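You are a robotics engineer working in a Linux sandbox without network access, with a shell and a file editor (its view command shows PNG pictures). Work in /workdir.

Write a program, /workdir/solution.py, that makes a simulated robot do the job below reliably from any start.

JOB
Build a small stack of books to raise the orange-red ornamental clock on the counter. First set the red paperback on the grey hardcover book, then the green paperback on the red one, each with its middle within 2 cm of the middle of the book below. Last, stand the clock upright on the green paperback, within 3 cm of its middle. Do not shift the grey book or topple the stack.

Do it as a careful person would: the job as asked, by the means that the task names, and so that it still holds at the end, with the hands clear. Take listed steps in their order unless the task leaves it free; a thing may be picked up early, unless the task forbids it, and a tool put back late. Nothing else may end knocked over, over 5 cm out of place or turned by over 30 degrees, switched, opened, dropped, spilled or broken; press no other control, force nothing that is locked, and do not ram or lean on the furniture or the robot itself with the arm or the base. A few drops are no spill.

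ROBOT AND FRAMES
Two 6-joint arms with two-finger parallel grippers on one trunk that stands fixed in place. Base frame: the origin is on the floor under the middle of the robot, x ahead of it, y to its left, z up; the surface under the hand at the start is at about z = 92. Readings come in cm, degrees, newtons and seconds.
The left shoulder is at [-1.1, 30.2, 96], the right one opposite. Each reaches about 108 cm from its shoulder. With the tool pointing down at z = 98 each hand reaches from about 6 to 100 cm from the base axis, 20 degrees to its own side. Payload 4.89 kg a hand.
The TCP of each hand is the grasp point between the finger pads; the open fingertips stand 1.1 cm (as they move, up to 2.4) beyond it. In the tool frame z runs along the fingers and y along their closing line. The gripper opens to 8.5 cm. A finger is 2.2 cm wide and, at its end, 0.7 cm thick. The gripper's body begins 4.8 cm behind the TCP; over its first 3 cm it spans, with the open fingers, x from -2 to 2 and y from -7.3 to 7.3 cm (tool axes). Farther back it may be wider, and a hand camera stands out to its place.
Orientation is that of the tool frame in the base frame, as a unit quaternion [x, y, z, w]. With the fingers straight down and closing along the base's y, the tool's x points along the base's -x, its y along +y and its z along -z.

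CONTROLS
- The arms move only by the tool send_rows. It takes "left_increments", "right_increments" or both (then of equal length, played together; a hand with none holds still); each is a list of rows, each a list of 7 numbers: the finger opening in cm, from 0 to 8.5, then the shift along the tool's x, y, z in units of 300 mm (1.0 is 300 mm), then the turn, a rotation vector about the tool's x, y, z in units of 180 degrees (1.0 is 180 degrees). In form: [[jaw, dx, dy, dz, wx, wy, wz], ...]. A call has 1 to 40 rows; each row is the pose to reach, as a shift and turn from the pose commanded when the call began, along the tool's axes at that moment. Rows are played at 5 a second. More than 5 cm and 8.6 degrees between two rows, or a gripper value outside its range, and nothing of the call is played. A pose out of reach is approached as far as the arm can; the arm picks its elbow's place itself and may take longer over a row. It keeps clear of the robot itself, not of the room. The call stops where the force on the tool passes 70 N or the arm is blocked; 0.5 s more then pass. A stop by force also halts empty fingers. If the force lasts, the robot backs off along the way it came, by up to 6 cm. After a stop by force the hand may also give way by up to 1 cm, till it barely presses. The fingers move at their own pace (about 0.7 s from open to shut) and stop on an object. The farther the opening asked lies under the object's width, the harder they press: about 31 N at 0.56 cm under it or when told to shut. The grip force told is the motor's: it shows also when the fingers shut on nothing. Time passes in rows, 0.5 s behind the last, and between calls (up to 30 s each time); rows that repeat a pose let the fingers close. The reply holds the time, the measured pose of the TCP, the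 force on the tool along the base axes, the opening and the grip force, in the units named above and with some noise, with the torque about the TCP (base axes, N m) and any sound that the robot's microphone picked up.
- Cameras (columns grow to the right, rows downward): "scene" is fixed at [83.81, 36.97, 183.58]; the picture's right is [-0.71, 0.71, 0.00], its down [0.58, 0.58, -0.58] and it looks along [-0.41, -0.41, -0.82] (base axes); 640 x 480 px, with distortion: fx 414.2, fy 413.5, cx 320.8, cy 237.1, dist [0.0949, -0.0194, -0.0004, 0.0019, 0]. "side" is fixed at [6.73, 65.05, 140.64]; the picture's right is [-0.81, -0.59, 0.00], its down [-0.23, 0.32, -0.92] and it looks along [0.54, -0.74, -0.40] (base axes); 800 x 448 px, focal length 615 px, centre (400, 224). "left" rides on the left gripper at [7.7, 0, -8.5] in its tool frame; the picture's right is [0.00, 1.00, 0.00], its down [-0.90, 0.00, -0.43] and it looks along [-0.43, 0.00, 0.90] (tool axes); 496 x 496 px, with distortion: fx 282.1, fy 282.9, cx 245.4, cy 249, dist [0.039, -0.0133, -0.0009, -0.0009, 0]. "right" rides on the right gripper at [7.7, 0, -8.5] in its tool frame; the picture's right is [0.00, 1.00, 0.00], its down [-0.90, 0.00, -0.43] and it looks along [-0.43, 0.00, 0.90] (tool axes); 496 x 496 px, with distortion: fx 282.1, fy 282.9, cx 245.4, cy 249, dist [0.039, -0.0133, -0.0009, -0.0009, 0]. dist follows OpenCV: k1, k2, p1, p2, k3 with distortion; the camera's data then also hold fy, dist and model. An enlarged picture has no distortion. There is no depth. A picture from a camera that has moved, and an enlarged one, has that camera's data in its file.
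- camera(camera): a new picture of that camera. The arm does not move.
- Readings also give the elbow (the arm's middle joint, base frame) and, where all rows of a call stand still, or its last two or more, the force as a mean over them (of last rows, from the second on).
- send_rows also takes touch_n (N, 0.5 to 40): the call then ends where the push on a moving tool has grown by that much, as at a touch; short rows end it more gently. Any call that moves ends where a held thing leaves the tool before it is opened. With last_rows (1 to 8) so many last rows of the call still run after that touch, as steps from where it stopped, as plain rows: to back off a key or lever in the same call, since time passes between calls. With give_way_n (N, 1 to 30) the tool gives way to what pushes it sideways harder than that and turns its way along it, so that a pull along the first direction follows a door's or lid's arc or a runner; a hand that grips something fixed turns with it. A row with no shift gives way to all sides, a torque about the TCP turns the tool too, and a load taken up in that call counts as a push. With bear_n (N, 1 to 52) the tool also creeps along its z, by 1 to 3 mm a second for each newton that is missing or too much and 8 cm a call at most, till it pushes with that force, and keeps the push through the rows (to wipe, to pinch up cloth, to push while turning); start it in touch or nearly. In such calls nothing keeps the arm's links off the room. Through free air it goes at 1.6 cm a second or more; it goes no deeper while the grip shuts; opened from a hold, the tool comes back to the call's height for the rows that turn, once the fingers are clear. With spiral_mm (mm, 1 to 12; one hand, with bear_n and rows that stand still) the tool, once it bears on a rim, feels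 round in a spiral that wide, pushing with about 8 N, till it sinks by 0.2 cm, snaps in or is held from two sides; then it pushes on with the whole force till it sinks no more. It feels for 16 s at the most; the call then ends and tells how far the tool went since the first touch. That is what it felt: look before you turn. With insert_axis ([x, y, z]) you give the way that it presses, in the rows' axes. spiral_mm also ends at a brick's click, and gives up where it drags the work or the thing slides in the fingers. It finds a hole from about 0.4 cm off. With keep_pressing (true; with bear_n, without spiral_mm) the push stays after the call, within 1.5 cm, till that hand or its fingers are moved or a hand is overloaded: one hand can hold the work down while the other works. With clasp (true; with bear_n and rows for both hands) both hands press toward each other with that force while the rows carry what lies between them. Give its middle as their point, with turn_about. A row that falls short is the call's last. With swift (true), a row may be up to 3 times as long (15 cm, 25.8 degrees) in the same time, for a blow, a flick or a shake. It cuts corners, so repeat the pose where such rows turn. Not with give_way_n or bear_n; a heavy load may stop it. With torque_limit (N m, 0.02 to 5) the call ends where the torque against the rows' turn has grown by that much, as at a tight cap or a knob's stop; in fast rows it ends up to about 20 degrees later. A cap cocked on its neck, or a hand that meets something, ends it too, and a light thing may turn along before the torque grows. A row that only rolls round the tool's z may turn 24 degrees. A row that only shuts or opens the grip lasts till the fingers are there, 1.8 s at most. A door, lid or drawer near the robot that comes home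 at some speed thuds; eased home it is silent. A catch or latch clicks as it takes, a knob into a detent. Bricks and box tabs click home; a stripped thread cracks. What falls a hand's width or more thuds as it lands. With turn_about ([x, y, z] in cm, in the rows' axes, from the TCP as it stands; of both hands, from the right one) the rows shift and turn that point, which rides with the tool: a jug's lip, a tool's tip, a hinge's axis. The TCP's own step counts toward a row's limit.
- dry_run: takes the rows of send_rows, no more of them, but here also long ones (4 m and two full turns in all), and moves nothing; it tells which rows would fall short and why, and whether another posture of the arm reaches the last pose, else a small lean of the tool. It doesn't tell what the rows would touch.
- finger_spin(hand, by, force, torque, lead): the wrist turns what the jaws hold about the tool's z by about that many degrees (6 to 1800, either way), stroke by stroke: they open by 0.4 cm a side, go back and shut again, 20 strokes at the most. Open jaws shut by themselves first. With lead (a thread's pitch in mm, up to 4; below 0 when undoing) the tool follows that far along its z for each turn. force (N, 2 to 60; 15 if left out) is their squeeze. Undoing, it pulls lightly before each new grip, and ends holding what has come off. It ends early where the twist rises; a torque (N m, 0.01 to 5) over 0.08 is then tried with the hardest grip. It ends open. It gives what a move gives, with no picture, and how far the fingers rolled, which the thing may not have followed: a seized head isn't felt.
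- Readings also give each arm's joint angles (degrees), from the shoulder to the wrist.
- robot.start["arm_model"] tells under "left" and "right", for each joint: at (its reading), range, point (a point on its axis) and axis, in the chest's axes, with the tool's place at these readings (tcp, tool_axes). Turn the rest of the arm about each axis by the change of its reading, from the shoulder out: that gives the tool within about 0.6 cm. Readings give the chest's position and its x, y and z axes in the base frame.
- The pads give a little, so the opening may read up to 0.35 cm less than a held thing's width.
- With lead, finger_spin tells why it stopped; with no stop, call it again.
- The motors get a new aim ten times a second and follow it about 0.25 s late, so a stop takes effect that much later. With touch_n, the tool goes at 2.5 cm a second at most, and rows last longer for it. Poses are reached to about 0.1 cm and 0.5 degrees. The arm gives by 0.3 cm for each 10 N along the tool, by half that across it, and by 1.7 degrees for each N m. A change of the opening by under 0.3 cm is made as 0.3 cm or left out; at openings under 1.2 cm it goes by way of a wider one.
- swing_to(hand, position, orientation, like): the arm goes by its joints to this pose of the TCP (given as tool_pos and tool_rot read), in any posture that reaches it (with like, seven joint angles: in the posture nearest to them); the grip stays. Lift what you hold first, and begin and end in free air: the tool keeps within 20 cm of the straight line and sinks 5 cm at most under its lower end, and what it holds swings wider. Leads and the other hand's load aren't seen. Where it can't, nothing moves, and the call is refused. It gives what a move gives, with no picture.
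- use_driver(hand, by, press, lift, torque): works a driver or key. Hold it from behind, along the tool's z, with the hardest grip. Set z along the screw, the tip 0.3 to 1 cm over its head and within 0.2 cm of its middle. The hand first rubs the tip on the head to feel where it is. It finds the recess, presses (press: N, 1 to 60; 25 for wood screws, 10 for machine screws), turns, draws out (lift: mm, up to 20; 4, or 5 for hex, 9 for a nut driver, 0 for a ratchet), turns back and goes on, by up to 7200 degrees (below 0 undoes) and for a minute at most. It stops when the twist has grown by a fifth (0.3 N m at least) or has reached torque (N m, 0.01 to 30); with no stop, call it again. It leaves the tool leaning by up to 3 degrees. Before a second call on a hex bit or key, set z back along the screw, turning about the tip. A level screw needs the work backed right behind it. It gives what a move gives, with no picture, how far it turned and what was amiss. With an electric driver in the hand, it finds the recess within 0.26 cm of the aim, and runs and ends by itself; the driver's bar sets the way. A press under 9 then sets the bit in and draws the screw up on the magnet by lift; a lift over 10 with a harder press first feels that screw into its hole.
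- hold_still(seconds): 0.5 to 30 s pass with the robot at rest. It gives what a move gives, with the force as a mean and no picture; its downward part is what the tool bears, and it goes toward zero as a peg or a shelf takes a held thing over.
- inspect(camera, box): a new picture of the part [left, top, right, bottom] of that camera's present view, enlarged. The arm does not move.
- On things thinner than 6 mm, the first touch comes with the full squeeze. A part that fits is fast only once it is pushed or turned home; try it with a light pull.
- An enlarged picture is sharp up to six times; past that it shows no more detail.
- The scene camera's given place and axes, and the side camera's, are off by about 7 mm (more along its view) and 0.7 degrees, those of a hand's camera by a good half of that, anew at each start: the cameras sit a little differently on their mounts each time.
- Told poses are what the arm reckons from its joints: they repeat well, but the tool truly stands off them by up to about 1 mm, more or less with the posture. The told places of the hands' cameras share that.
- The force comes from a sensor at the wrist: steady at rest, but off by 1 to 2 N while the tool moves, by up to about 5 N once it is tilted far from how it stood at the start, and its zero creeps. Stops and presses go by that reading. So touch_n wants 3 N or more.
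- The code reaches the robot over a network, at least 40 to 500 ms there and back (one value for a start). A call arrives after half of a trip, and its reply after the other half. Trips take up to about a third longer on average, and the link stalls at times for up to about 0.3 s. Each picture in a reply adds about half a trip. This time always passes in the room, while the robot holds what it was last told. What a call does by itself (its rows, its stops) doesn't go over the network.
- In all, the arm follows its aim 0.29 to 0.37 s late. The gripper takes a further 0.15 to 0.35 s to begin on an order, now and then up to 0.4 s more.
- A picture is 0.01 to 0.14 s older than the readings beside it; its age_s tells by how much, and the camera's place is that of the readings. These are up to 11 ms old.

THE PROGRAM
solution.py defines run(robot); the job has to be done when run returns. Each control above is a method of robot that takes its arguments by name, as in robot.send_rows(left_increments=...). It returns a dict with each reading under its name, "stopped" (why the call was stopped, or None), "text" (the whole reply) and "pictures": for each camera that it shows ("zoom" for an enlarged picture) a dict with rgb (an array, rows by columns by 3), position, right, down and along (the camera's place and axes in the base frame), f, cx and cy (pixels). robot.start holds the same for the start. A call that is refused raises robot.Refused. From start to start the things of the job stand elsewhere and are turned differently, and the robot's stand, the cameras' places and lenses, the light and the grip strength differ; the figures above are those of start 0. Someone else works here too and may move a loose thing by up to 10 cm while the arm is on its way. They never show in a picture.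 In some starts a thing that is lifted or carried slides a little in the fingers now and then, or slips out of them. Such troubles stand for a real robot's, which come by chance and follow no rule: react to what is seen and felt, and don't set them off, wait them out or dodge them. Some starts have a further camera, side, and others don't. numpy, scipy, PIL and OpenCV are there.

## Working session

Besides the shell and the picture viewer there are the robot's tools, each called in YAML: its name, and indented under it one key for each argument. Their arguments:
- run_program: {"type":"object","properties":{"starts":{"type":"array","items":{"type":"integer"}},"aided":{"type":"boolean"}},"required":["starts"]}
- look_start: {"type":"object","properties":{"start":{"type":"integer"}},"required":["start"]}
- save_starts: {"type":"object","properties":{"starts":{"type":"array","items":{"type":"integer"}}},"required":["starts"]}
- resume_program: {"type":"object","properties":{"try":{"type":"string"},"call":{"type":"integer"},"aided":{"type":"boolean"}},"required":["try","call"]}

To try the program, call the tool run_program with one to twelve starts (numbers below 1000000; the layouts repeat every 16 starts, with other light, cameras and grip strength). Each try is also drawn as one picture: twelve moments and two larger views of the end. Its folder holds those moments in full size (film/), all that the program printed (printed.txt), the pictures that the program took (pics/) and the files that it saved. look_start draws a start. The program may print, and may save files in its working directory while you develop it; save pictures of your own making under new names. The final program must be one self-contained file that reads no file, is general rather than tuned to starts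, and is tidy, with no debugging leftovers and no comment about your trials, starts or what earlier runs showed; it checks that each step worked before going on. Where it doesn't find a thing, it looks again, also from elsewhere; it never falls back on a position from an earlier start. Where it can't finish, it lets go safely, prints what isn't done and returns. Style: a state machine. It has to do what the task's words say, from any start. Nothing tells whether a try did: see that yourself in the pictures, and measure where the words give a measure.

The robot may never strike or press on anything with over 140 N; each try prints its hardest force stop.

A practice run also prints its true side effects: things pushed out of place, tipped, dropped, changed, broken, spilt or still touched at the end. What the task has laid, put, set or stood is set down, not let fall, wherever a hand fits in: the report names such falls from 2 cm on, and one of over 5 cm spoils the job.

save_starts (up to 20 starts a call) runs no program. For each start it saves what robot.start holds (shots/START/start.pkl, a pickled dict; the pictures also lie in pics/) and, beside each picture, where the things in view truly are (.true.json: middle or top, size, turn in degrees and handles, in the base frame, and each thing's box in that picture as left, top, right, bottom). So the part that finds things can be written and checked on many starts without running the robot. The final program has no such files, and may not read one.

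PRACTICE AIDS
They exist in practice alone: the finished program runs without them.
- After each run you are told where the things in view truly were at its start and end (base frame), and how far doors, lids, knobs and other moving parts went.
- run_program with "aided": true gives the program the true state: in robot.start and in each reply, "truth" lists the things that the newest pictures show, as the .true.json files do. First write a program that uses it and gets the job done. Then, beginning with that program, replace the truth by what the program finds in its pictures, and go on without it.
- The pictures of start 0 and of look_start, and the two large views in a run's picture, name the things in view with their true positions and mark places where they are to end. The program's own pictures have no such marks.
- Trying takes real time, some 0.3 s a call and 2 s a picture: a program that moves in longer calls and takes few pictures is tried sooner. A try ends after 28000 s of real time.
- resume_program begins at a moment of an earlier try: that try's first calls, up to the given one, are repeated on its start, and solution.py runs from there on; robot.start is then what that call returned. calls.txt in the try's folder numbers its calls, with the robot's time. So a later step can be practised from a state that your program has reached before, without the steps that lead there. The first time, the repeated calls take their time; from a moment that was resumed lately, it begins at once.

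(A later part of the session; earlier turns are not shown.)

View /tmp/m_scene_0.png

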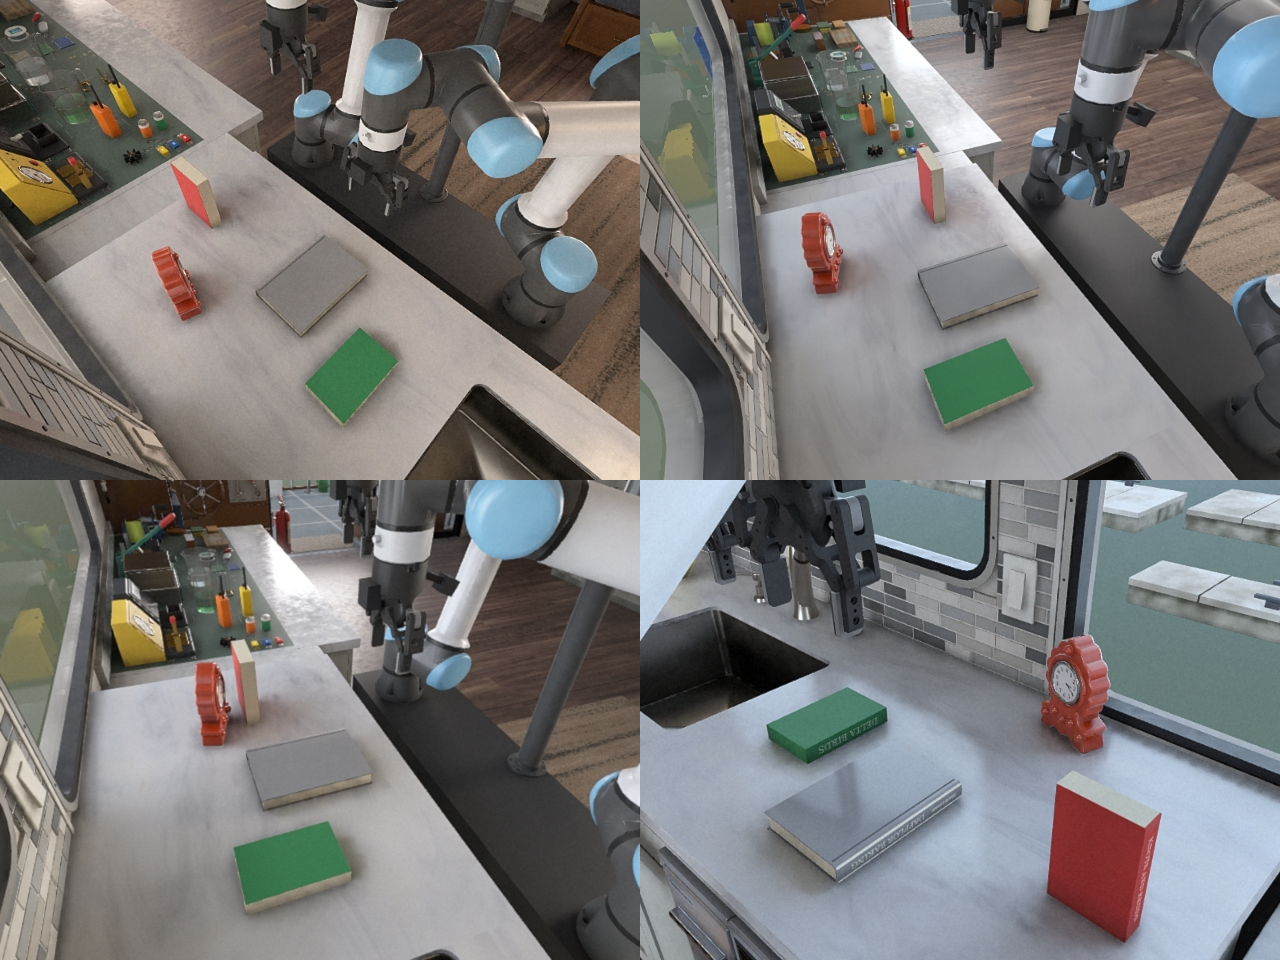

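View /tmp/m_scene_1.png

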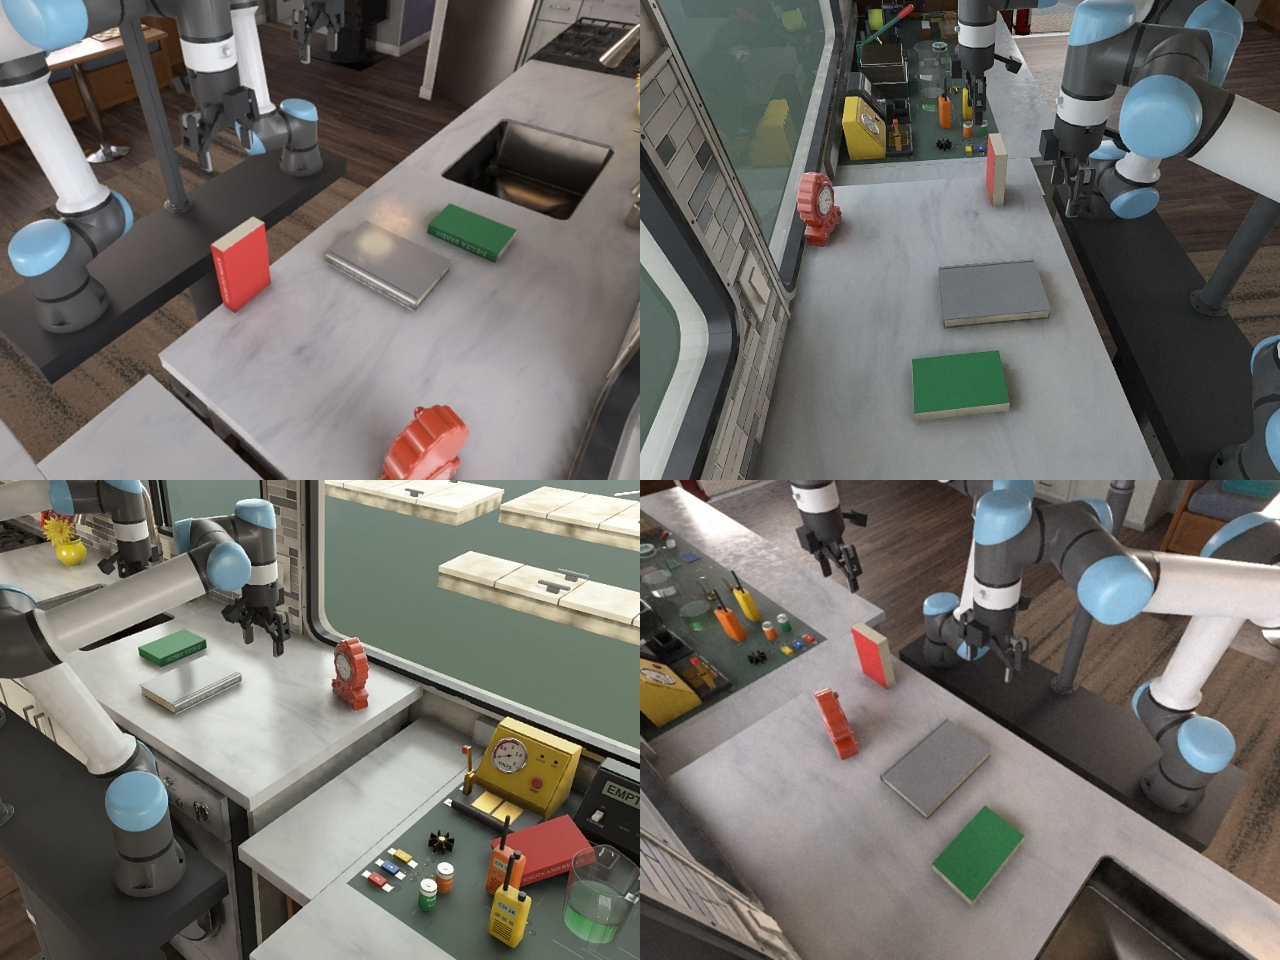

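View /tmp/m_scene_2.png

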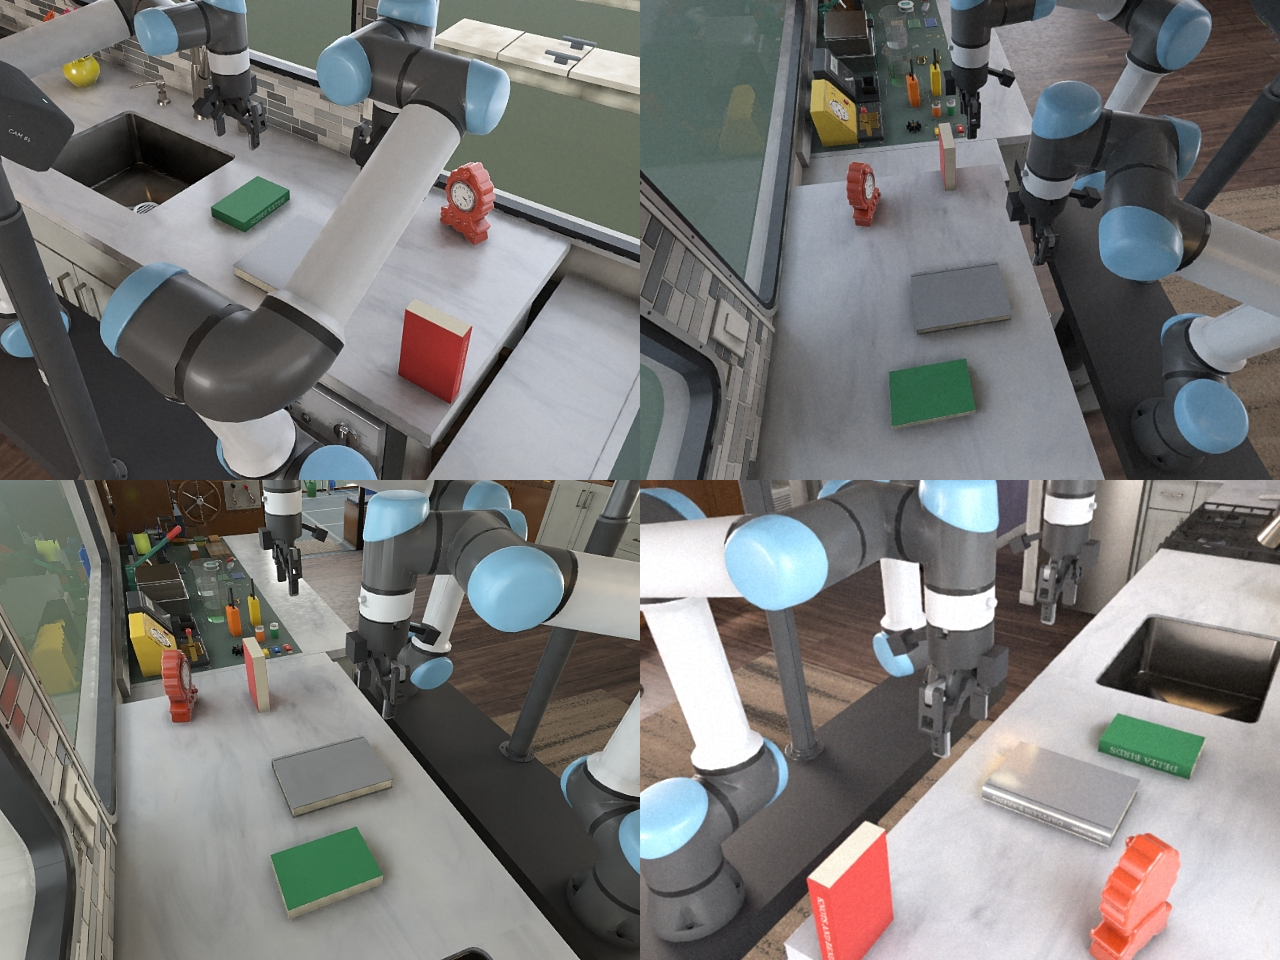

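View /tmp/m_scene_3.png

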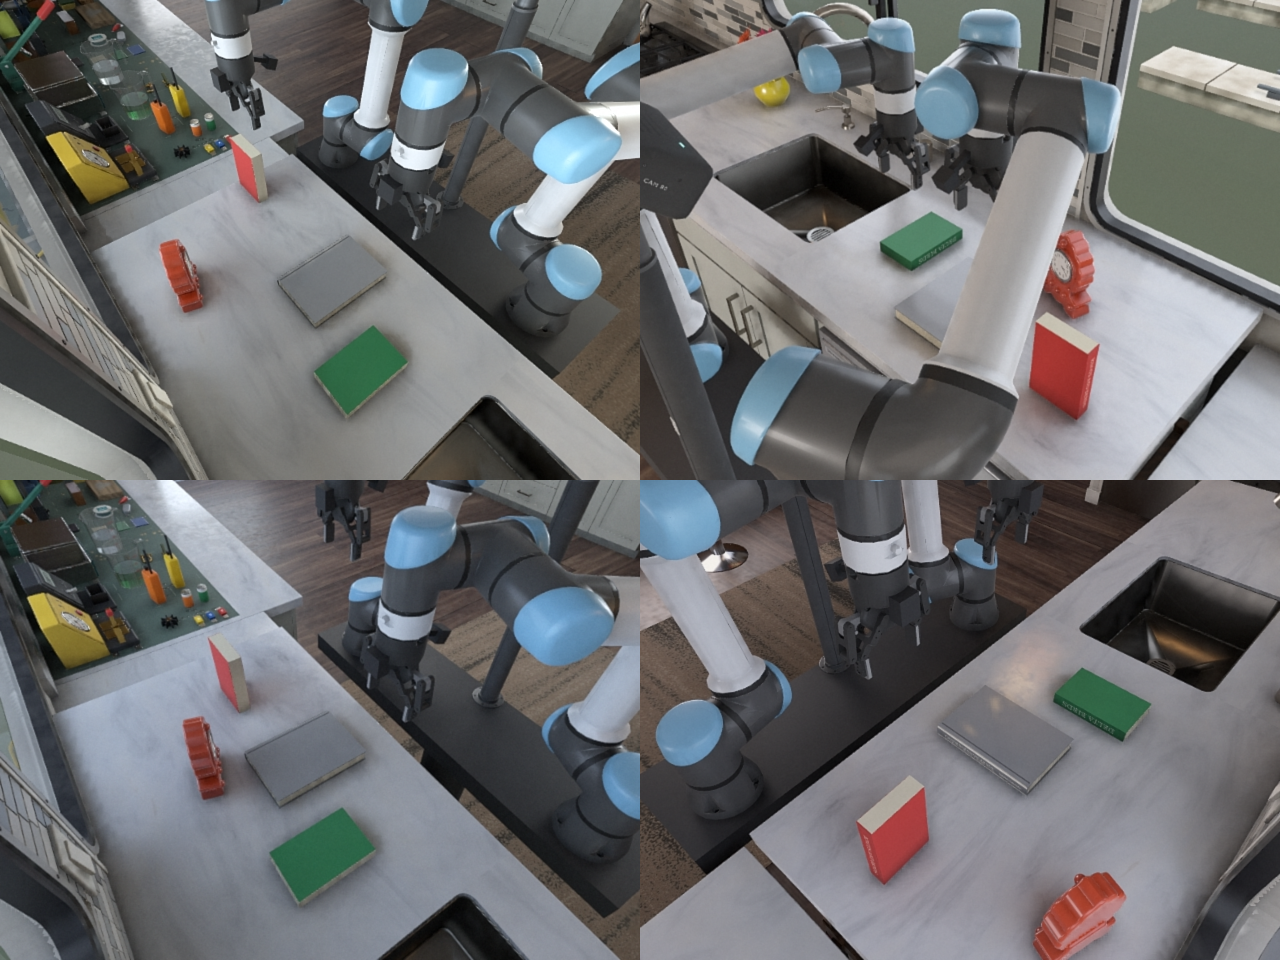

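save_starts:
  starts: [16,17,18,19,20,21,22,23,24,25,26,27,28,29,30,31,38,54,70,86]

```text
shots/16: start.pkl, pics/000_scene.true.json, pics/000_right.true.json, pics/000_left.true.json, pics/000_side.true.json
shots/17: start.pkl, pics/000_scene.true.json, pics/000_right.true.json, pics/000_left.true.json, pics/000_side.true.json
shots/18: start.pkl, pics/000_scene.true.json, pics/000_right.true.json, pics/000_left.true.json, pics/000_side.true.json
shots/19: start.pkl, pics/000_scene.true.json, pics/000_right.true.json, pics/000_left.true.json, pics/000_side.true.json
shots/20: start.pkl, pics/000_scene.true.json, pics/000_right.true.json, pics/000_left.true.json, pics/000_side.true.json
shots/21: start.pkl, pics/000_scene.true.json, pics/000_right.true.json, pics/000_left.true.json, pics/000_side.true.json
shots/22: start.pkl, pics/000_scene.true.json, pics/000_right.true.json, pics/000_left.true.json, pics/000_side.true.json
shots/23: start.pkl, pics/000_scene.true.json, pics/000_right.true.json, pics/000_left.true.json, pics/000_side.true.json
shots/24: start.pkl, pics/000_scene.true.json, pics/000_right.true.json, pics/000_left.true.json, pics/000_side.true.json
shots/25: start.pkl, pics/000_scene.true.json, pics/000_right.true.json, pics/000_left.true.json, pics/000_side.true.json
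shots/26: start.pkl, pics/000_scene.true.json, pics/000_right.true.json, pics/000_left.true.json, pics/000_side.true.json
shots/27: start.pkl, pics/000_scene.true.json, pics/000_right.true.json, pics/000_left.true.json, pics/000_side.true.json
shots/28: start.pkl, pics/000_scene.true.json, pics/000_right.true.json, pics/000_left.true.json, pics/000_side.true.json
shots/29: start.pkl, pics/000_scene.true.json, pics/000_right.true.json, pics/000_left.true.json, pics/000_side.true.json
shots/30: start.pkl, pics/000_scene.true.json, pics/000_right.true.json, pics/000_left.true.json, pics/000_side.true.json
shots/31: start.pkl, pics/000_scene.true.json, pics/000_right.true.json, pics/000_left.true.json, pics/000_side.true.json
shots/38: start.pkl, pics/000_scene.true.json, pics/000_right.true.json, pics/000_left.true.json, pics/000_side.true.json
shots/54: start.pkl, pics/000_scene.true.json, pics/000_right.true.json, pics/000_left.true.json, pics/000_side.true.json
shots/70: start.pkl, pics/000_scene.true.json, pics/000_right.true.json, pics/000_left.true.json, pics/000_side.true.json
shots/86: start.pkl, pics/000_scene.true.json, pics/000_right.true.json, pics/000_left.true.json, pics/000_side.true.json
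```

```bash
cd /workdir; cat > summ.py <<'E'
import json,glob,pickle,sys
for s in map(int,sys.argv[1:]):
    d=pickle.load(open(f'shots/{s}/start.pkl','rb'))
    th={}
    for f in glob.glob(f'shots/{s}/pics/*.true.json'):
        for t in json.load(open(f))['things']:
            if 'size' in t: th[(t['name'],tuple(t['centre']))]=t
    print(s,s%16,len(d['pictures']),d['left_tool_pos'],d['right_tool_pos'],' | '.join(f"{t['name'][:5]} {t['centre']} {t['yaw']} {t['tilt']}" for t in th.values()))
E
python3 summ.py 16 17 18 19 20 21 22 23 24 25 26 27 28 29 30 31 38 54 70 86
python3 -c "
from PIL import Image
im=Image.new('RGB',(1440,976))
im.paste(Image.open('shots/6/pics/000_scene.png'),(0,0))
im.paste(Image.open('shots/6/pics/000_side.png'),(640,0))
im.paste(Image.open('shots/6/pics/000_right.png'),(0,480))
im.paste(Image.open('shots/22/pics/000_scene.png'),(640,480))
im.save('/tmp/a.png')
"
```

```text
16 0 4 [45.2, 14.22, 122.12] [31.99, -21.99, 134.3] paper [54.1, -36.5, 100.7] 0.0 0 | book [48.8, 1.0, 93.6] -180.0 90 | paper [58.7, 23.0, 93.5] 178.0 90 | ceram [73.0, -18.9, 101.3] -108.0 0
17 1 4 [38.13, 6.9, 130.24] [34.11, -18.49, 130.92] paper [48.5, -34.2, 100.7] 0.0 0 | book [48.8, -4.0, 93.6] -180.0 90 | paper [58.7, 18.0, 93.5] 178.0 90 | ceram [79.5, -21.6, 101.3] -108.0 0
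18 2 4 [37.84, 8.72, 122.04] [39.49, -26.33, 128.71] paper [56.2, -29.5, 100.7] 0.0 0 | book [48.8, -4.0, 93.6] -180.0 90 | paper [58.7, 18.0, 93.5] 178.0 90 | ceram [65.1, -24.6, 101.3] -108.0 0
19 3 4 [37.61, 9.61, 124.54] [39.92, -25.57, 126.98] paper [55.6, -37.9, 100.7] 0.0 0 | book [48.8, -4.0, 93.6] -180.0 90 | paper [58.7, 18.0, 93.5] 178.0 90 | ceram [86.2, -14.2, 101.3] -108.0 0
20 4 4 [42.57, 20.96, 126.09] [34.36, -18.12, 131.61] paper [44.8, -20.0, 100.7] 0.0 0 | book [63.8, 6.0, 93.6] -180.0 90 | paper [73.7, 28.0, 93.5] 178.0 90 | ceram [92.2, -30.4, 101.3] -108.0 0
21 5 4 [45.98, 11.63, 122.07] [34.04, -18.68, 131.21] paper [41.5, -36.6, 100.7] 0.0 0 | book [48.8, 1.0, 93.6] -180.0 90 | paper [58.7, 23.0, 93.5] 178.0 90 | ceram [89.5, -26.2, 101.3] -108.0 0
22 6 4 [47.05, -5.97, 117.65] [14.84, -66.4, 121.34] paper [62.2, -104.3, 86.4] 142.0 109 | book [48.7, -4.0, 93.6] -180.0 90 | paper [58.7, 18.0, 93.5] 178.0 90 | ceram [74.6, -40.8, 101.3] -108.0 0
23 7 4 [37.96, 8.15, 124.82] [45.16, -33.23, 127.22] paper [37.2, -39.0, 100.7] 0.0 0 | book [48.8, -4.0, 93.6] -180.0 90 | paper [58.7, 18.0, 93.5] 178.0 90 | ceram [59.2, -28.6, 101.3] -108.0 0
24 8 4 [36.97, 11.61, 127.86] [44.79, -33.7, 126.51] paper [36.8, -40.4, 100.7] 0.0 0 | book [48.8, 1.0, 93.6] -180.0 90 | paper [58.7, 23.0, 93.5] 178.0 90 | ceram [82.7, -24.2, 101.3] -108.0 0
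25 9 4 [37.46, 10.23, 128.84] [34.44, -17.79, 129.83] paper [45.1, -37.2, 100.7] 0.0 0 | book [48.8, 6.0, 93.6] -180.0 90 | paper [58.7, 28.0, 93.5] 178.0 90 | ceram [70.9, -27.6, 101.3] -108.0 0
26 10 4 [36.93, 11.84, 127.25] [41.8, -22.57, 127.52] paper [56.5, -34.1, 100.7] 0.0 0 | book [48.8, 1.0, 93.6] -180.0 90 | paper [58.7, 23.0, 93.5] 178.0 90 | ceram [76.6, -37.7, 101.3] -108.0 0
27 11 4 [37.83, 8.65, 130.17] [32.16, -21.63, 133.55] paper [41.6, -41.2, 100.7] 0.0 0 | book [53.8, 1.0, 93.6] -180.0 90 | paper [63.7, 23.0, 93.5] 178.0 90 | ceram [73.2, -21.8, 101.3] -108.0 0
28 12 4 [43.86, 17.98, 122.09] [34.21, -18.24, 133.56] paper [47.0, -34.5, 100.7] 0.0 0 | book [48.8, 6.0, 93.6] -180.0 90 | paper [58.7, 28.0, 93.5] 178.0 90 | ceram [78.9, -14.2, 101.3] -108.0 0
29 13 4 [45.15, 14.43, 122.19] [33.55, -19.46, 134.05] paper [44.0, -28.9, 100.7] 0.0 0 | book [48.8, 1.0, 93.6] -180.0 90 | paper [58.7, 23.0, 93.5] 178.0 90 | ceram [66.9, -14.0, 101.3] -108.0 0
30 14 4 [37.82, 8.67, 122.07] [35.45, -15.79, 127.73] paper [58.5, -31.2, 100.7] 0.0 0 | book [53.8, -4.0, 93.6] -180.0 90 | paper [63.7, 18.0, 93.5] 178.0 90 | ceram [74.2, -12.1, 101.3] -108.0 0
31 15 4 [37.61, 9.76, 129.28] [33.78, -19.14, 131.12] paper [51.1, -31.4, 100.7] 0.0 0 | book [48.8, 1.0, 93.6] -180.0 90 | paper [58.7, 23.0, 93.5] 178.0 90 | ceram [80.9, -22.8, 101.3] -108.0 0
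38 6 4 [38.18, -6.9, 122.98] [34.55, -52.03, 117.97] paper [62.2, -104.3, 86.4] 142.0 109 | book [48.7, -4.0, 93.6] -180.0 90 | paper [58.7, 18.0, 93.5] 178.0 90 | ceram [74.6, -40.8, 101.3] -108.0 0
54 6 4 [38.72, -2.49, 119.31] [35.41, -43.45, 126.26] paper [62.2, -104.3, 86.4] 142.0 109 | book [48.7, -4.0, 93.6] -180.0 90 | paper [58.7, 18.0, 93.5] 178.0 90 | ceram [74.6, -40.8, 101.3] -108.0 0
70 6 4 [38.78, -2.0, 121.28] [16.08, -67.36, 119.22] paper [62.2, -104.3, 86.4] 142.0 109 | book [48.7, -4.0, 93.6] -180.0 90 | paper [58.7, 18.0, 93.5] 178.0 90 | ceram [74.6, -40.8, 101.3] -108.0 0 | red f [35.0, -82.0, 82.5] 90.0 0
86 6 4 [38.13, -7.22, 122.19] [17.31, -68.68, 118.0] paper [62.2, -104.3, 86.4] 142.0 109 | book [48.7, -4.0, 93.6] -180.0 90 | paper [58.7, 18.0, 93.5] 178.0 90 | ceram [74.6, -40.8, 101.3] -108.0 0 | red f [35.0, -82.0, 82.5] 90.0 0 | blue  [39.5, -82.0, 82.5] 90.0 0
```

View /tmp/a.png

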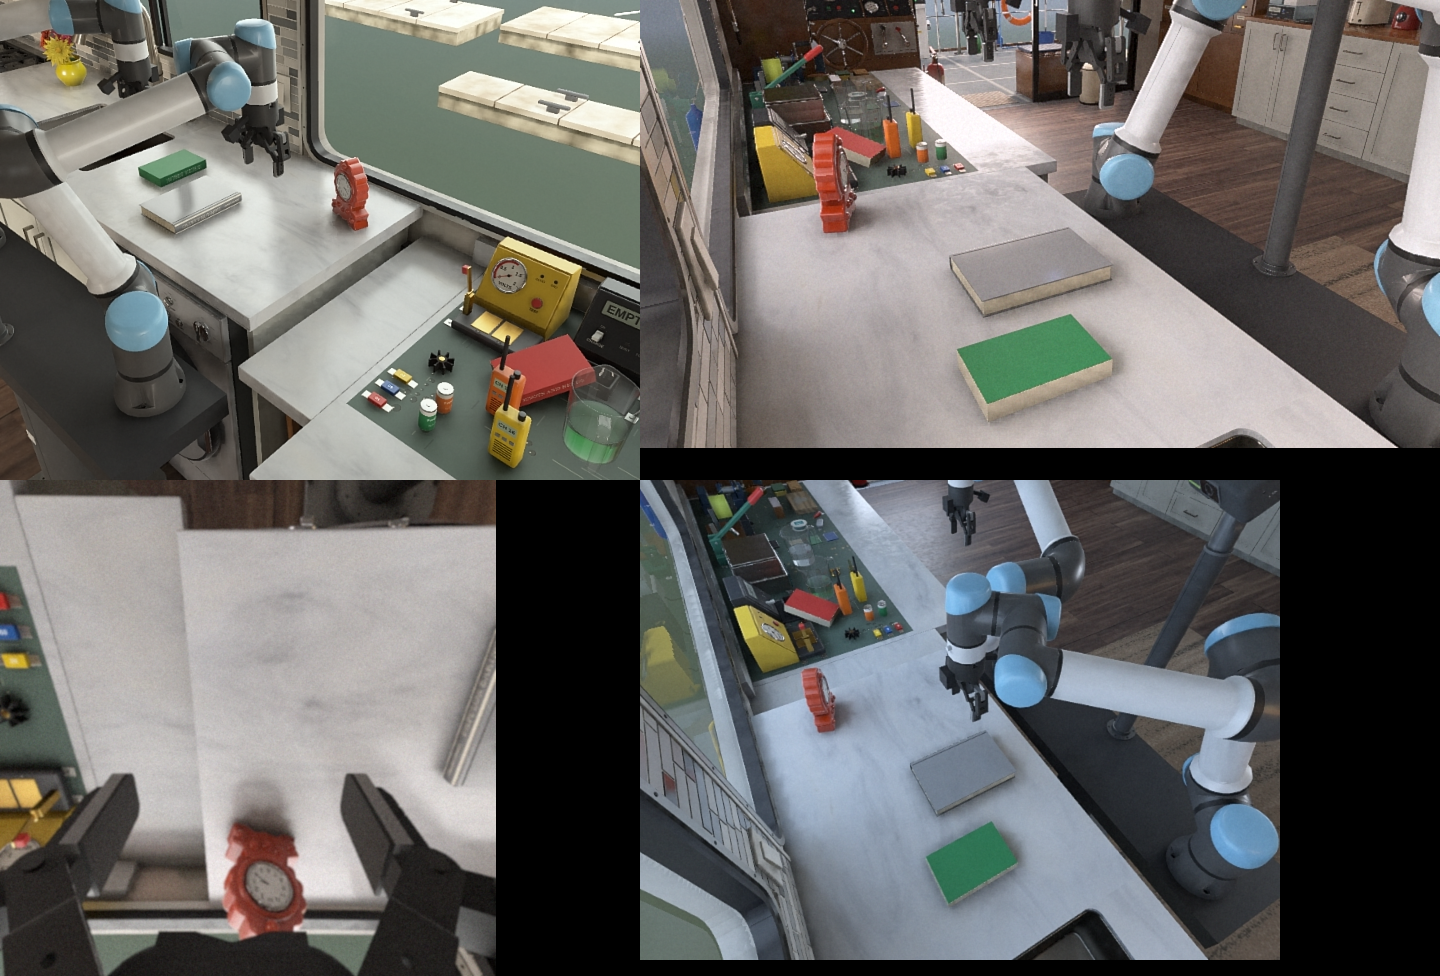

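```bash
mkdir -p /workdir/dev && cd /workdir/dev && cat > base.py <<'E'
import math, numpy as np
from scipy.spatial.transform import Rotation as Rot
UP=np.array([0,0,1.])
def unit(v):
    v=np.asarray(v,float); return v/np.linalg.norm(v)
def rot(axis,deg):
    return Rot.from_rotvec(unit(axis)*math.radians(deg)).as_matrix()
def frame(z,y):
    z=unit(z); y=np.asarray(y,float); y=unit(y-z*(y@z)); return np.column_stack([np.cross(y,z),y,z])
def pose(p,R):
    T=np.eye(4); T[:3,:3]=R; T[:3,3]=p; return T
def blend(A,B,s):
    w=Rot.from_matrix(A[:3,:3].T@B[:3,:3]).as_rotvec()
    return pose(A[:3,3]*(1-s)+B[:3,3]*s, A[:3,:3]@Rot.from_rotvec(w*s).as_matrix())
def gap(A,B):
    return np.linalg.norm(A[:3,3]-B[:3,3]), math.degrees(Rot.from_matrix(A[:3,:3].T@B[:3,:3]).magnitude())
class Bot:
    def __init__(s,robot):
        s.r=robot; s.last=robot.start; s.jaw={h:min(8.5,robot.start[h+'_grip_width']) for h in('left','right')}
        s.truth={}; s.upd(robot.start)
    def upd(s,r):
        if 'left_tool_pos' in r: s.last=r
        for t in r.get('truth',[]) if isinstance(r.get('truth',[]),list) else r['truth']['things']:
            if 'size' in t:
                n={3.4:'red',3.2:'grey',3.0:'green',12.6:'clock'}.get(t['size'][0])
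                if n: s.truth[n]=t
        return r
    def T(s,h):
        return pose(s.last[h+'_tool_pos'],Rot.from_quat(s.last[h+'_tool_rot']).as_matrix())
    def rows(s,h,path,jaws,T0=None):
        Ti=np.linalg.inv(s.T(h) if T0 is None else T0); out=[]
        for P,j in zip(path,jaws):
            D=Ti@P
            out.append([float(j)]+list(D[:3,3]/30)+list(Rot.from_matrix(D[:3,:3]).as_rotvec()/math.pi))
        return out
    def go(s,goal,jaw=None,step=3.5,turn=7,hold=0,show=True,**kw):
        jaw=jaw or {}
        n=1
        for h,G in goal.items():
            d,a=gap(s.T(h),G); n=max(n,math.ceil(d/step),math.ceil(a/turn))
        paths={h:[blend(s.T(h),G,(i+1)/n) for i in range(n)]+[G]*hold for h,G in goal.items()}
        return s.play(paths,jaw,show,**kw)
    def play(s,paths,jaw=None,show=True,**kw):
        s.jaw.update(jaw or {})
        n=len(next(iter(paths.values())))
        for i in range(0,n,40):
            a={h+'_increments':s.rows(h,p[i:i+40],[s.jaw[h]]*40) for h,p in paths.items()}
            r=s.upd(s.r.send_rows(**a,**kw))
            if show: s.show(r,paths)
            if r['stopped']: break
        return r
    def show(s,r,hs=('left','right')):
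        print('t',r['t'],'stop',r['stopped'],'pics',list(r.get('pictures',{})))
        for h in hs: print('  ',h,r[h+'_tool_pos'],'F',r[h+'_force'],'Tq',r[h+'_torque'],'w',r[h+'_grip_width'],'q',r[h+'_joint angles'])
        ex=[l for l in r['text'].split('\n') if not l.startswith(('left_','right_','t:','chest'))]
        if ex: print('   TEXT',ex)
    def tr(s,*names):
        for n in names:
            t=s.truth.get(n); print('   truth',n,t and (t['centre'],t['yaw'],t['tilt'],t['foot_top_z']))
E
cat > e1.py <<'E'
def run(robot):
    b=Bot(robot)
    print(robot.start.keys()); print(robot.start.get('truth'))
    g=b.truth['green']; c=np.array(g['centre']); yaw=math.radians(g['yaw'])
    u=np.array([math.cos(yaw),math.sin(yaw),0]); u*=np.sign(u[0]); v=np.cross(UP,u)
    t=math.radians(30)
    def side(sg,c,d,h):
        z=-UP*math.cos(t)-sg*v*math.sin(t)
        x=sg*v*math.cos(t)-UP*math.sin(t)
        R=frame(z,np.cross(z,x))
        corner=c+sg*v*(5.5+d)+UP*h
        return pose(corner-R@np.array([-1.1,0,1.1]),R)
    L=side(1,c,2,12); Rr=side(-1,c,2,12)
    print(robot.dry_run(left_increments=b.rows('left',[L],[8.5]))['text'])
    b.go({'left':L})
    print(robot.dry_run(right_increments=b.rows('right',[Rr],[8.5]))['text'])
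    b.go({'right':Rr})
    b.go({'left':side(1,c,2,2),'right':side(-1,c,2,2)})
    b.go({'left':side(1,c,2,-1.5)},step=0.2,touch_n=4)
    b.go({'left':side(1,c,1,0.1)})
    b.go({'right':side(-1,c,2,-1.5)},step=0.2,touch_n=4)
    b.go({'right':side(-1,c,1,0.1)})
    for cam in('scene','side','left','right'): b.upd(robot.camera(camera=cam))
    b.tr('green')
    b.go({'left':side(1,c,0.2,0.1),'right':side(-1,c,0.2,0.1)},step=0.3)
    b.go({'left':b.T('left'),'right':b.T('right')},hold=10,bear_n=15,clasp=True)
    b.tr('green')
    def sh(d): 
        o={}
        for h in('left','right'):
            T=b.T(h); T[:3,3]+=d; o[h]=T
        return o
    b.go(sh(UP*6),step=1,hold=2,bear_n=15,clasp=True)
    for cam in('scene','side','left','right'): b.upd(robot.camera(camera=cam))
    b.tr('green')
    G=np.array(b.truth['grey']['centre'])
    d=G-np.array(b.truth['green']['centre']); d[2]=0
    b.go(sh(d),step=1.5,hold=2,bear_n=15,clasp=True)
    for cam in('scene','side','left','right'): b.upd(robot.camera(camera=cam))
    b.tr('green')
    b.go(sh(-UP*3.2),step=0.2,bear_n=15,clasp=True,touch_n=5)
    b.upd(robot.camera(camera='scene'));b.tr('green','grey')
    o=sh(0); o['left'][:3,3]+=v*2; o['right'][:3,3]-=v*2
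    b.go(o,step=0.5)
    b.go(sh(UP*15))
    b.upd(robot.camera(camera='scene'));b.tr('green','grey')
E
cat base.py e1.py > ../solution.py
```

```text
(no output)
```

run_program:
  starts: [0]
  aided: true

```text
start 0: the program ran to its end; ended at 41 s after 30 calls; force stops 0; side effects: none; picture: runs/003_start0/film.png
truly, at the start (base frame, cm): paperback middle [54.1, -36.5, 100.7], turned 0.0 degrees; book middle [48.8, 1.0, 93.6], turned -180.0 degrees; paperback middle [58.7, 23.0, 93.5], turned 178.0 degrees; ceramic clock middle [73.0, -18.9, 101.3], turned -108.0 degrees; detergent drawer middle [31.6, 12.6, 78.8], slid to 0.0 (shut 0.0, open 15.0)
truly, at the end (base frame, cm): paperback middle [54.1, -36.5, 100.7], turned 0.0 degrees; book middle [48.7, 1.0, 93.6], turned 173.0 degrees; paperback middle [63.2, 22.6, 93.5], turned -87.0 degrees; ceramic clock middle [73.0, -18.9, 101.3], turned -108.0 degrees; detergent drawer middle [31.6, 12.6, 78.8], slid to 0.0 (shut 0.0, open 15.0); wash temperature dial middle [25.6, -17.1, 81.9], turned to -60.0 degrees (shut -60.0, open 60.0); washer delay button middle [25.9, -9.0, 76.1], slid to -0.0 (shut 0.0, open 0.3); washer power button middle [25.9, -14.6, 75.9], slid to -0.0 (shut 0.0, open 0.3); washer start button middle [25.9, -19.6, 75.9], slid to -0.0 (shut 0.0, open 0.3)
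truly, parts that move: detergent drawer slides from 0 (shut) to 150 (open) mm: 0 at the start, 0 to 0 on the way, 0 at the end; galley light switch turns from -6 (shut) to 6 (open) degrees: 6 at the start, 6 to 6 on the way, 6 at the end; washer soak button slides from 0 (shut) to 3 (open) mm: -0 at the start, -0 to -0 on the way, -0 at the end; washer extra rinse button slides from 0 (shut) to 3 (open) mm: -0 at the start, -0 to -0 on the way, -0 at the end; washer delay button slides from 0 (shut) to 3 (open) mm: -0 at the start, -0 to -0 on the way, -0 at the end; wash temperature dial turns from -60 (shut) to 60 (open) degrees: -60 at the start, -60 to -60 on the way, -60 at the end; washer power button slides from 0 (shut) to 3 (open) mm: -0 at the start, -0 to -0 on the way, -0 at the end; washer start button slides from 0 (shut) to 3 (open) mm: -0 at the start, -0 to -0 on the way, -0 at the end
f: [60.0, -280.0]", "right joints allow a turn about the tool's z of: [220.0, -120.0]"]
   truth green ([63.2, 22.6, 93.5], -87.0, 90, [92.0, 95.0])
t 31.3 stop None pics []
   left [44.34, 2.9, 99.35] F [1.6, 15.0, 0.5] Tq [0.02, 0.06, -0.09] w 8.57 q [18.5, 2.2, 0.0, 117.9, 129.2, 61.6, -71.2]
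   right [44.18, 0.12, 99.2] F [-0.3, -14.4, -0.9] Tq [-0.02, 0.13, 0.11] w 8.57 q [22.4, 5.0, 0.0, 115.3, 130.9, 63.0, -62.8]
   TEXT ["left joints allow a turn about the tool's z of: [100.0, -240.0]", "right joints allow a turn about the tool's z of: [230.0, -110.0]"]
   truth green ([63.2, 22.6, 93.5], -87.0, 90, [92.0, 95.0])
t 36.0 stop stopped in row 16 (right hand): the force on the tool changed by as much as was asked (hand on the other arm); the commanded pose now lies on the row's line, as far along as the tool got pics []
   left [44.35, 2.87, 96.97] F [-0.3, 2.5, 2.0] Tq [0.05, -0.07, 0.01] w 8.51 q [18.5, 4.1, 0.0, 120.3, 133.9, 61.6, -71.3]
   right [44.14, 0.04, 96.86] F [-1.2, -2.4, 1.6] Tq [0.03, 0.01, 0.05] w 8.51 q [22.4, 6.8, 0.0, 117.3, 134.8, 63.1, -63.2]
   TEXT ["left joints allow a turn about the tool's z of: [100.0, -240.0]", "right joints allow a turn about the tool's z of: [230.0, -110.0]", "stopped in row 16 (right hand): the force on the tool changed by as much as was asked (hand on the other arm); the commanded pose now lies on the row's line, as far along as the tool got"]
   truth green ([63.2, 22.6, 93.5], -87.0, 90, [92.0, 95.0])
   truth grey ([48.7, 1.0, 93.6], 108.0, 90, [92.0, 95.2])
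t 38.8 stop None pics []
   left [44.32, 4.86, 96.98] F [-0.6, 0.4, 0.4] Tq [-0.04, -0.05, 0.06] w 8.51 q [16.1, 2.3, 0.0, 121.6, 132.0, 61.2, -74.0]
   right [44.12, -1.87, 96.84] F [0.2, 0.6, -1.1] Tq [0.01, 0.04, 0.01] w 8.51 q [20.2, 5.0, 0.0, 119.0, 133.6, 62.6, -65.5]
   TEXT ["left joints allow a turn about the tool's z of: [100.0, -250.0]", "right joints allow a turn about the tool's z of: [240.0, -110.0]"]
t 40.8 stop None pics []
   left [44.39, 4.83, 112.0] F [-0.4, -0.3, 0.3] Tq [-0.01, -0.02, 0.01] w 8.51 q [16.1, -5.8, 0.0, 105.6, 107.9, 61.3, -74.0]
   right [44.07, -1.9, 111.82] F [0.5, -0.1, -1.4] Tq [0.1, 0.07, 0.02] w 8.51 q [20.2, -3.2, 0.0, 103.6, 109.9, 62.7, -65.5]
   TEXT ["left joints allow a turn about the tool's z of: [100.0, -250.0]", "right joints allow a turn about the tool's z of: [240.0, -110.0]"]
   truth green ([63.2, 22.6, 93.5], -87.0, 90, [92.0, 95.0])
   truth grey ([48.7, 1.0, 93.6], 173.0, 90, [92.0, 95.2])
```

```bash
cd /workdir/runs/003_start0; ls . pics film; cut -c1-260 printed.txt | grep -v 'allow a turn.*of: \[[-0-9., ]*\]"\]$'; cat calls.txt | head -8
```

```text
.:
calls.txt
film
film.png
pics
printed.txt
solution.py

film:
00_0s.png
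01_8s.png
02_13s.png
03_16s.png
04_23s.png
05_26s.png
06_26s.png
07_31s.png
08_31s.png
09_36s.png
10_41s.png
11_41s.png

pics:
000_left.json
000_left.png
000_right.json
000_right.png
000_scene.json
000_scene.png
000_side.json
000_side.png
012_scene.json
012_scene.png
013_side.json
013_side.png
014_left.json
014_left.png
015_right.json
015_right.png
020_scene.json
020_scene.png
021_side.json
021_side.png
022_left.json
022_left.png
023_right.json
023_right.png
026_scene.json
026_scene.png
027_side.json
027_side.png
028_left.json
028_left.png
029_right.json
029_right.png
031_scene.json
031_scene.png
034_scene.json
034_scene.png
dict_keys(['stopped', 'text', 't', 'left_tool_pos', 'left_tool_rot', 'left_force', 'left_torque', 'left_grip_width', 'left_grip_force', 'left_joint angles', 'left_elbow', 'right_tool_pos', 'right_tool_rot', 'right_force', 'right_torque', 'right_grip_width', 'r
[{'name': 'paperback', 'centre': [54.1, -36.5, 100.7], 'size': [3.4, 11.0, 17.5], 'yaw': 0.0, 'tilt': 0, 'foot_top_z': [92.0, 109.5]}, {'name': 'book', 'centre': [48.8, 1.0, 93.6], 'size': [3.2, 16.0, 23.5], 'yaw': -180.0, 'tilt': 90, 'foot_top_z': [92.0, 95.2
every row is in reach
t 3.7 stop None pics []
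   left [59.0, 31.99, 105.93] F [-0.3, -0.3, 1.4] Tq [0.09, -0.03, 0.03] w 8.51 q [-16.8, 5.4, 0.0, 98.7, 93.3, 61.7, -111.6]
every row is in reach
t 7.7 stop None pics []
   right [58.37, 14.02, 105.91] F [0.3, -0.3, -0.7] Tq [0.09, 0.03, 0.03] w 8.51 q [28.9, 26.8, 0.0, 77.8, 121.0, 64.6, -55.3]
t 9.1 stop None pics []
   left [59.09, 31.95, 95.86] F [0.1, -0.5, 1.0] Tq [0.1, 0.02, 0.02] w 8.51 q [-16.7, 10.7, 0.0, 108.5, 108.4, 61.7, -111.4]
   right [58.43, 13.98, 95.91] F [0.9, -0.1, -0.6] Tq [0.05, 0.1, 0.07] w 8.51 q [28.7, 31.7, 0.0, 85.9, 134.1, 64.4, -55.3]
t 12.7 stop stopped in row 15 (left hand): the force on the tool changed by as much as was asked; the commanded pose now lies on the row's line, as far along as the tool got pics []
   left [59.03, 31.97, 93.53] F [0.4, -0.3, 1.2] Tq [0.04, 0.07, 0.0] w 8.51 q [-16.8, 12.2, 0.0, 110.6, 112.4, 61.6, -111.5]
   TEXT ["left joints allow a turn about the tool's z of: [60.0, -280.0]", "stopped in row 15 (left hand): the force on the tool changed by as much as was asked; the commanded pose now lies on the row's line, as far along as the tool got"]
t 13.7 stop None pics []
   left [58.96, 30.97, 93.97] F [0.3, 0.0, 0.3] Tq [-0.03, 0.07, -0.02] w 8.51 q [-15.7, 11.7, 0.0, 110.6, 112.6, 61.5, -110.4]
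t 15.3 stop stopped in row 4 (right hand): the force on the tool changed by as much as was asked; the commanded pose now lies on the row's line, as far along as the tool got pics []
   right [58.45, 13.98, 95.64] F [0.4, -0.1, 0.0] Tq [-0.04, 0.05, 0.0] w 8.51 q [28.8, 31.9, 0.0, 86.0, 134.5, 64.5, -55.3]
   TEXT ["right joints allow a turn about the tool's z of: [230.0, -120.0]", "stopped in row 4 (right hand): the force on the tool changed by as much as was asked; the commanded pose now lies on the row's line, as far along as the tool got"]
t 16.3 stop None pics []
   right [58.75, 14.86, 95.23] F [3.8, -3.8, 21.1] Tq [0.23, -0.84, -0.18] w 8.65 q [29.5, 32.8, 0.0, 86.3, 138.1, 65.2, -54.5]
   truth green ([65.2, 21.5, 93.5], 79.0, 90, [92.0, 95.0])
t 20.1 stop None pics []
   left [58.93, 30.23, 93.98] F [0.1, 0.2, 0.5] Tq [-0.04, 0.04, 0.01] w 8.51 q [-15.0, 11.8, 0.0, 110.7, 113.2, 61.3, -109.5]
   right [58.71, 15.56, 95.11] F [8.2, -9.0, 37.5] Tq [0.42, -1.52, -0.29] w 8.6 q [30.0, 33.5, 0.0, 85.1, 137.6, 65.4, -54.0]
t 23.1 stop None pics []
   left [58.97, 29.77, 93.93] F [-0.3, 16.2, 0.6] Tq [0.11, -0.06, 0.78] w 8.57 q [-14.4, 11.7, 0.0, 111.1, 114.5, 61.4, -107.1]
   right [58.31, 16.4, 94.37] F [-4.0, -18.2, 25.9] Tq [0.32, -0.75, -0.07] w 8.15 q [30.6, 34.9, 0.0, 83.3, 135.0, 65.0, -53.8]
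   truth green ([63.0, 22.8, 93.5], 87.0, 90, [92.0, 95.0])
t 25.6 stop None pics []
   left [58.91, 27.87, 99.68] F [-0.1, 0.6, 0.8] Tq [-0.07, 0.0, 0.02] w 8.51 q [-12.3, 8.2, 0.0, 105.9, 105.8, 61.0, -106.5]
   right [58.35, 18.42, 98.97] F [0.6, 0.2, -1.1] Tq [0.06, 0.09, 0.05] w 8.51 q [31.9, 34.6, 0.0, 75.6, 125.5, 64.9, -52.6]
   truth green ([63.2, 22.6, 93.5], -87.0, 90, [92.0, 95.0])
t 31.3 stop None pics []
   left [44.34, 2.9, 99.35] F [1.6, 15.0, 0.5] Tq [0.02, 0.06, -0.09] w 8.57 q [18.5, 2.2, 0.0, 117.9, 129.2, 61.6, -71.2]
   right [44.18, 0.12, 99.2] F [-0.3, -14.4, -0.9] Tq [-0.02, 0.13, 0.11] w 8.57 q [22.4, 5.0, 0.0, 115.3, 130.9, 63.0, -62.8]
   truth green ([63.2, 22.6, 93.5], -87.0, 90, [92.0, 95.0])
t 36.0 stop stopped in row 16 (right hand): the force on the tool changed by as much as was asked (hand on the other arm); the commanded pose now lies on the row's line, as far along as the tool got pics []
   left [44.35, 2.87, 96.97] F [-0.3, 2.5, 2.0] Tq [0.05, -0.07, 0.01] w 8.51 q [18.5, 4.1, 0.0, 120.3, 133.9, 61.6, -71.3]
   right [44.14, 0.04, 96.86] F [-1.2, -2.4, 1.6] Tq [0.03, 0.01, 0.05] w 8.51 q [22.4, 6.8, 0.0, 117.3, 134.8, 63.1, -63.2]
   TEXT ["left joints allow a turn about the tool's z of: [100.0, -240.0]", "right joints allow a turn about the tool's z of: [230.0, -110.0]", "stopped in row 16 (right hand): the force on the tool changed by as much as was asked (hand on the other arm); the 
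   truth green ([63.2, 22.6, 93.5], -87.0, 90, [92.0, 95.0])
   truth grey ([48.7, 1.0, 93.6], 108.0, 90, [92.0, 95.2])
t 38.8 stop None pics []
   left [44.32, 4.86, 96.98] F [-0.6, 0.4, 0.4] Tq [-0.04, -0.05, 0.06] w 8.51 q [16.1, 2.3, 0.0, 121.6, 132.0, 61.2, -74.0]
   right [44.12, -1.87, 96.84] F [0.2, 0.6, -1.1] Tq [0.01, 0.04, 0.01] w 8.51 q [20.2, 5.0, 0.0, 119.0, 133.6, 62.6, -65.5]
t 40.8 stop None pics []
   left [44.39, 4.83, 112.0] F [-0.4, -0.3, 0.3] Tq [-0.01, -0.02, 0.01] w 8.51 q [16.1, -5.8, 0.0, 105.6, 107.9, 61.3, -74.0]
   right [44.07, -1.9, 111.82] F [0.5, -0.1, -1.4] Tq [0.1, 0.07, 0.02] w 8.51 q [20.2, -3.2, 0.0, 103.6, 109.9, 62.7, -65.5]
   truth green ([63.2, 22.6, 93.5], -87.0, 90, [92.0, 95.0])
   truth grey ([48.7, 1.0, 93.6], 173.0, 90, [92.0, 95.2])
1 0.1 s dry_run
2 3.7 s send_rows
3 3.9 s dry_run
4 7.7 s send_rows
5 9.1 s send_rows
6 12.7 s send_rows
7 13.7 s send_rows
8 15.3 s send_rows
```

View /workdir/runs/003_start0/film.png

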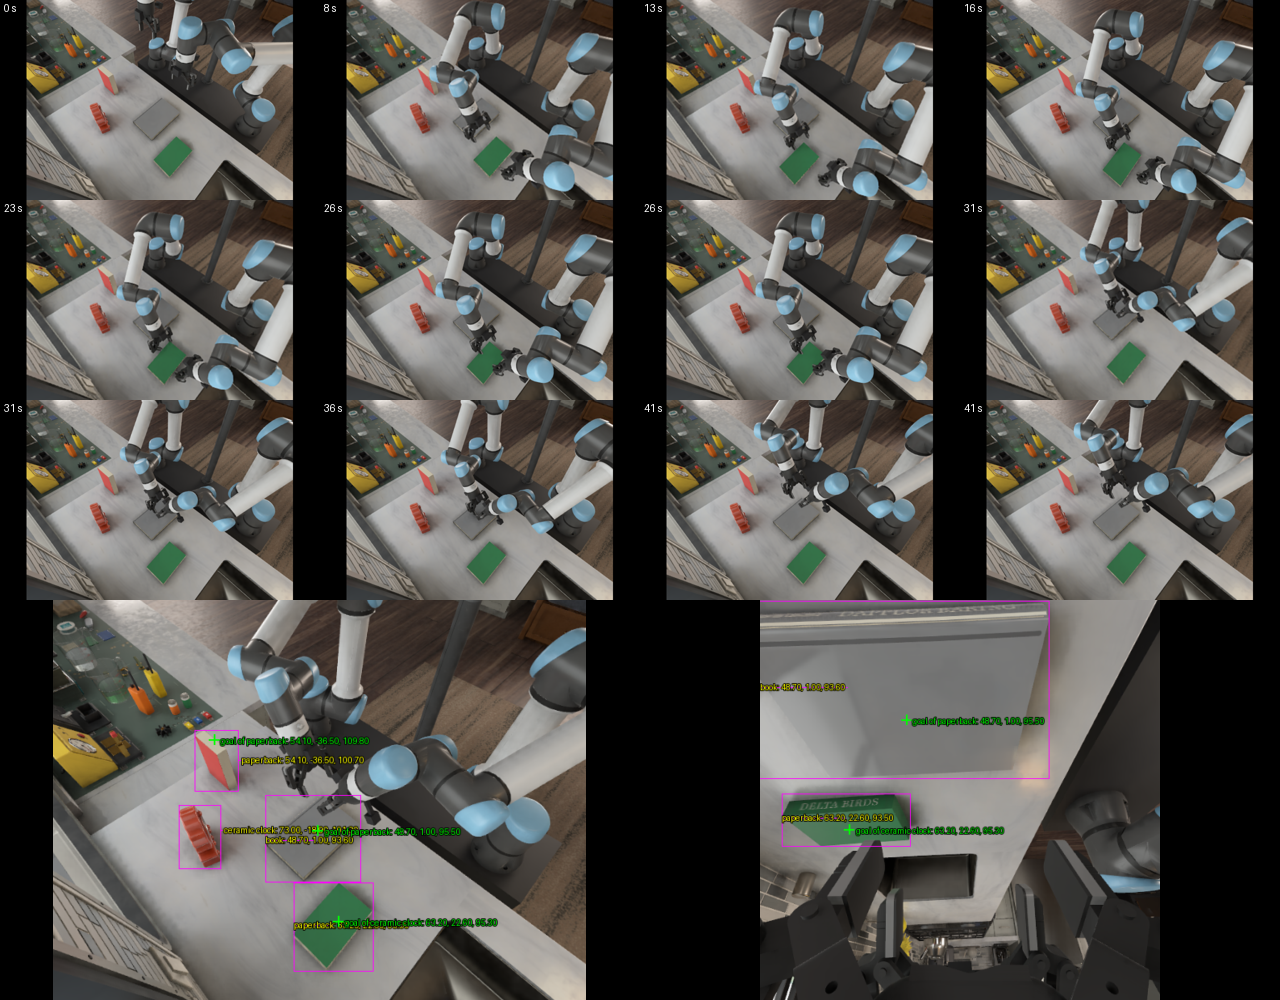

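```bash
cd /workdir/dev && python3 - <<'E'
s=open('base.py').read()
s=s.replace("if not l.startswith(('left_','right_','t:','chest'))]","if not l.startswith(('left_','right_','t:','chest','left joints','right joints','stopped'))]")
open('base.py','w').write(s)
s=open('e1.py').read()
s=s.replace("    print(robot.start.keys()); print(robot.start.get('truth'))\n","")
s=s.replace("    b.go({'left':side(1,c,2,2),","    b.upd(robot.camera(camera='scene'));b.tr('green');c=np.array(b.truth['green']['centre'])\n    b.go({'left':side(1,c,2,2),")
open('e1.py','w').write(s)
E
cat base.py e1.py > ../solution.py
```

```text
(no output)
```

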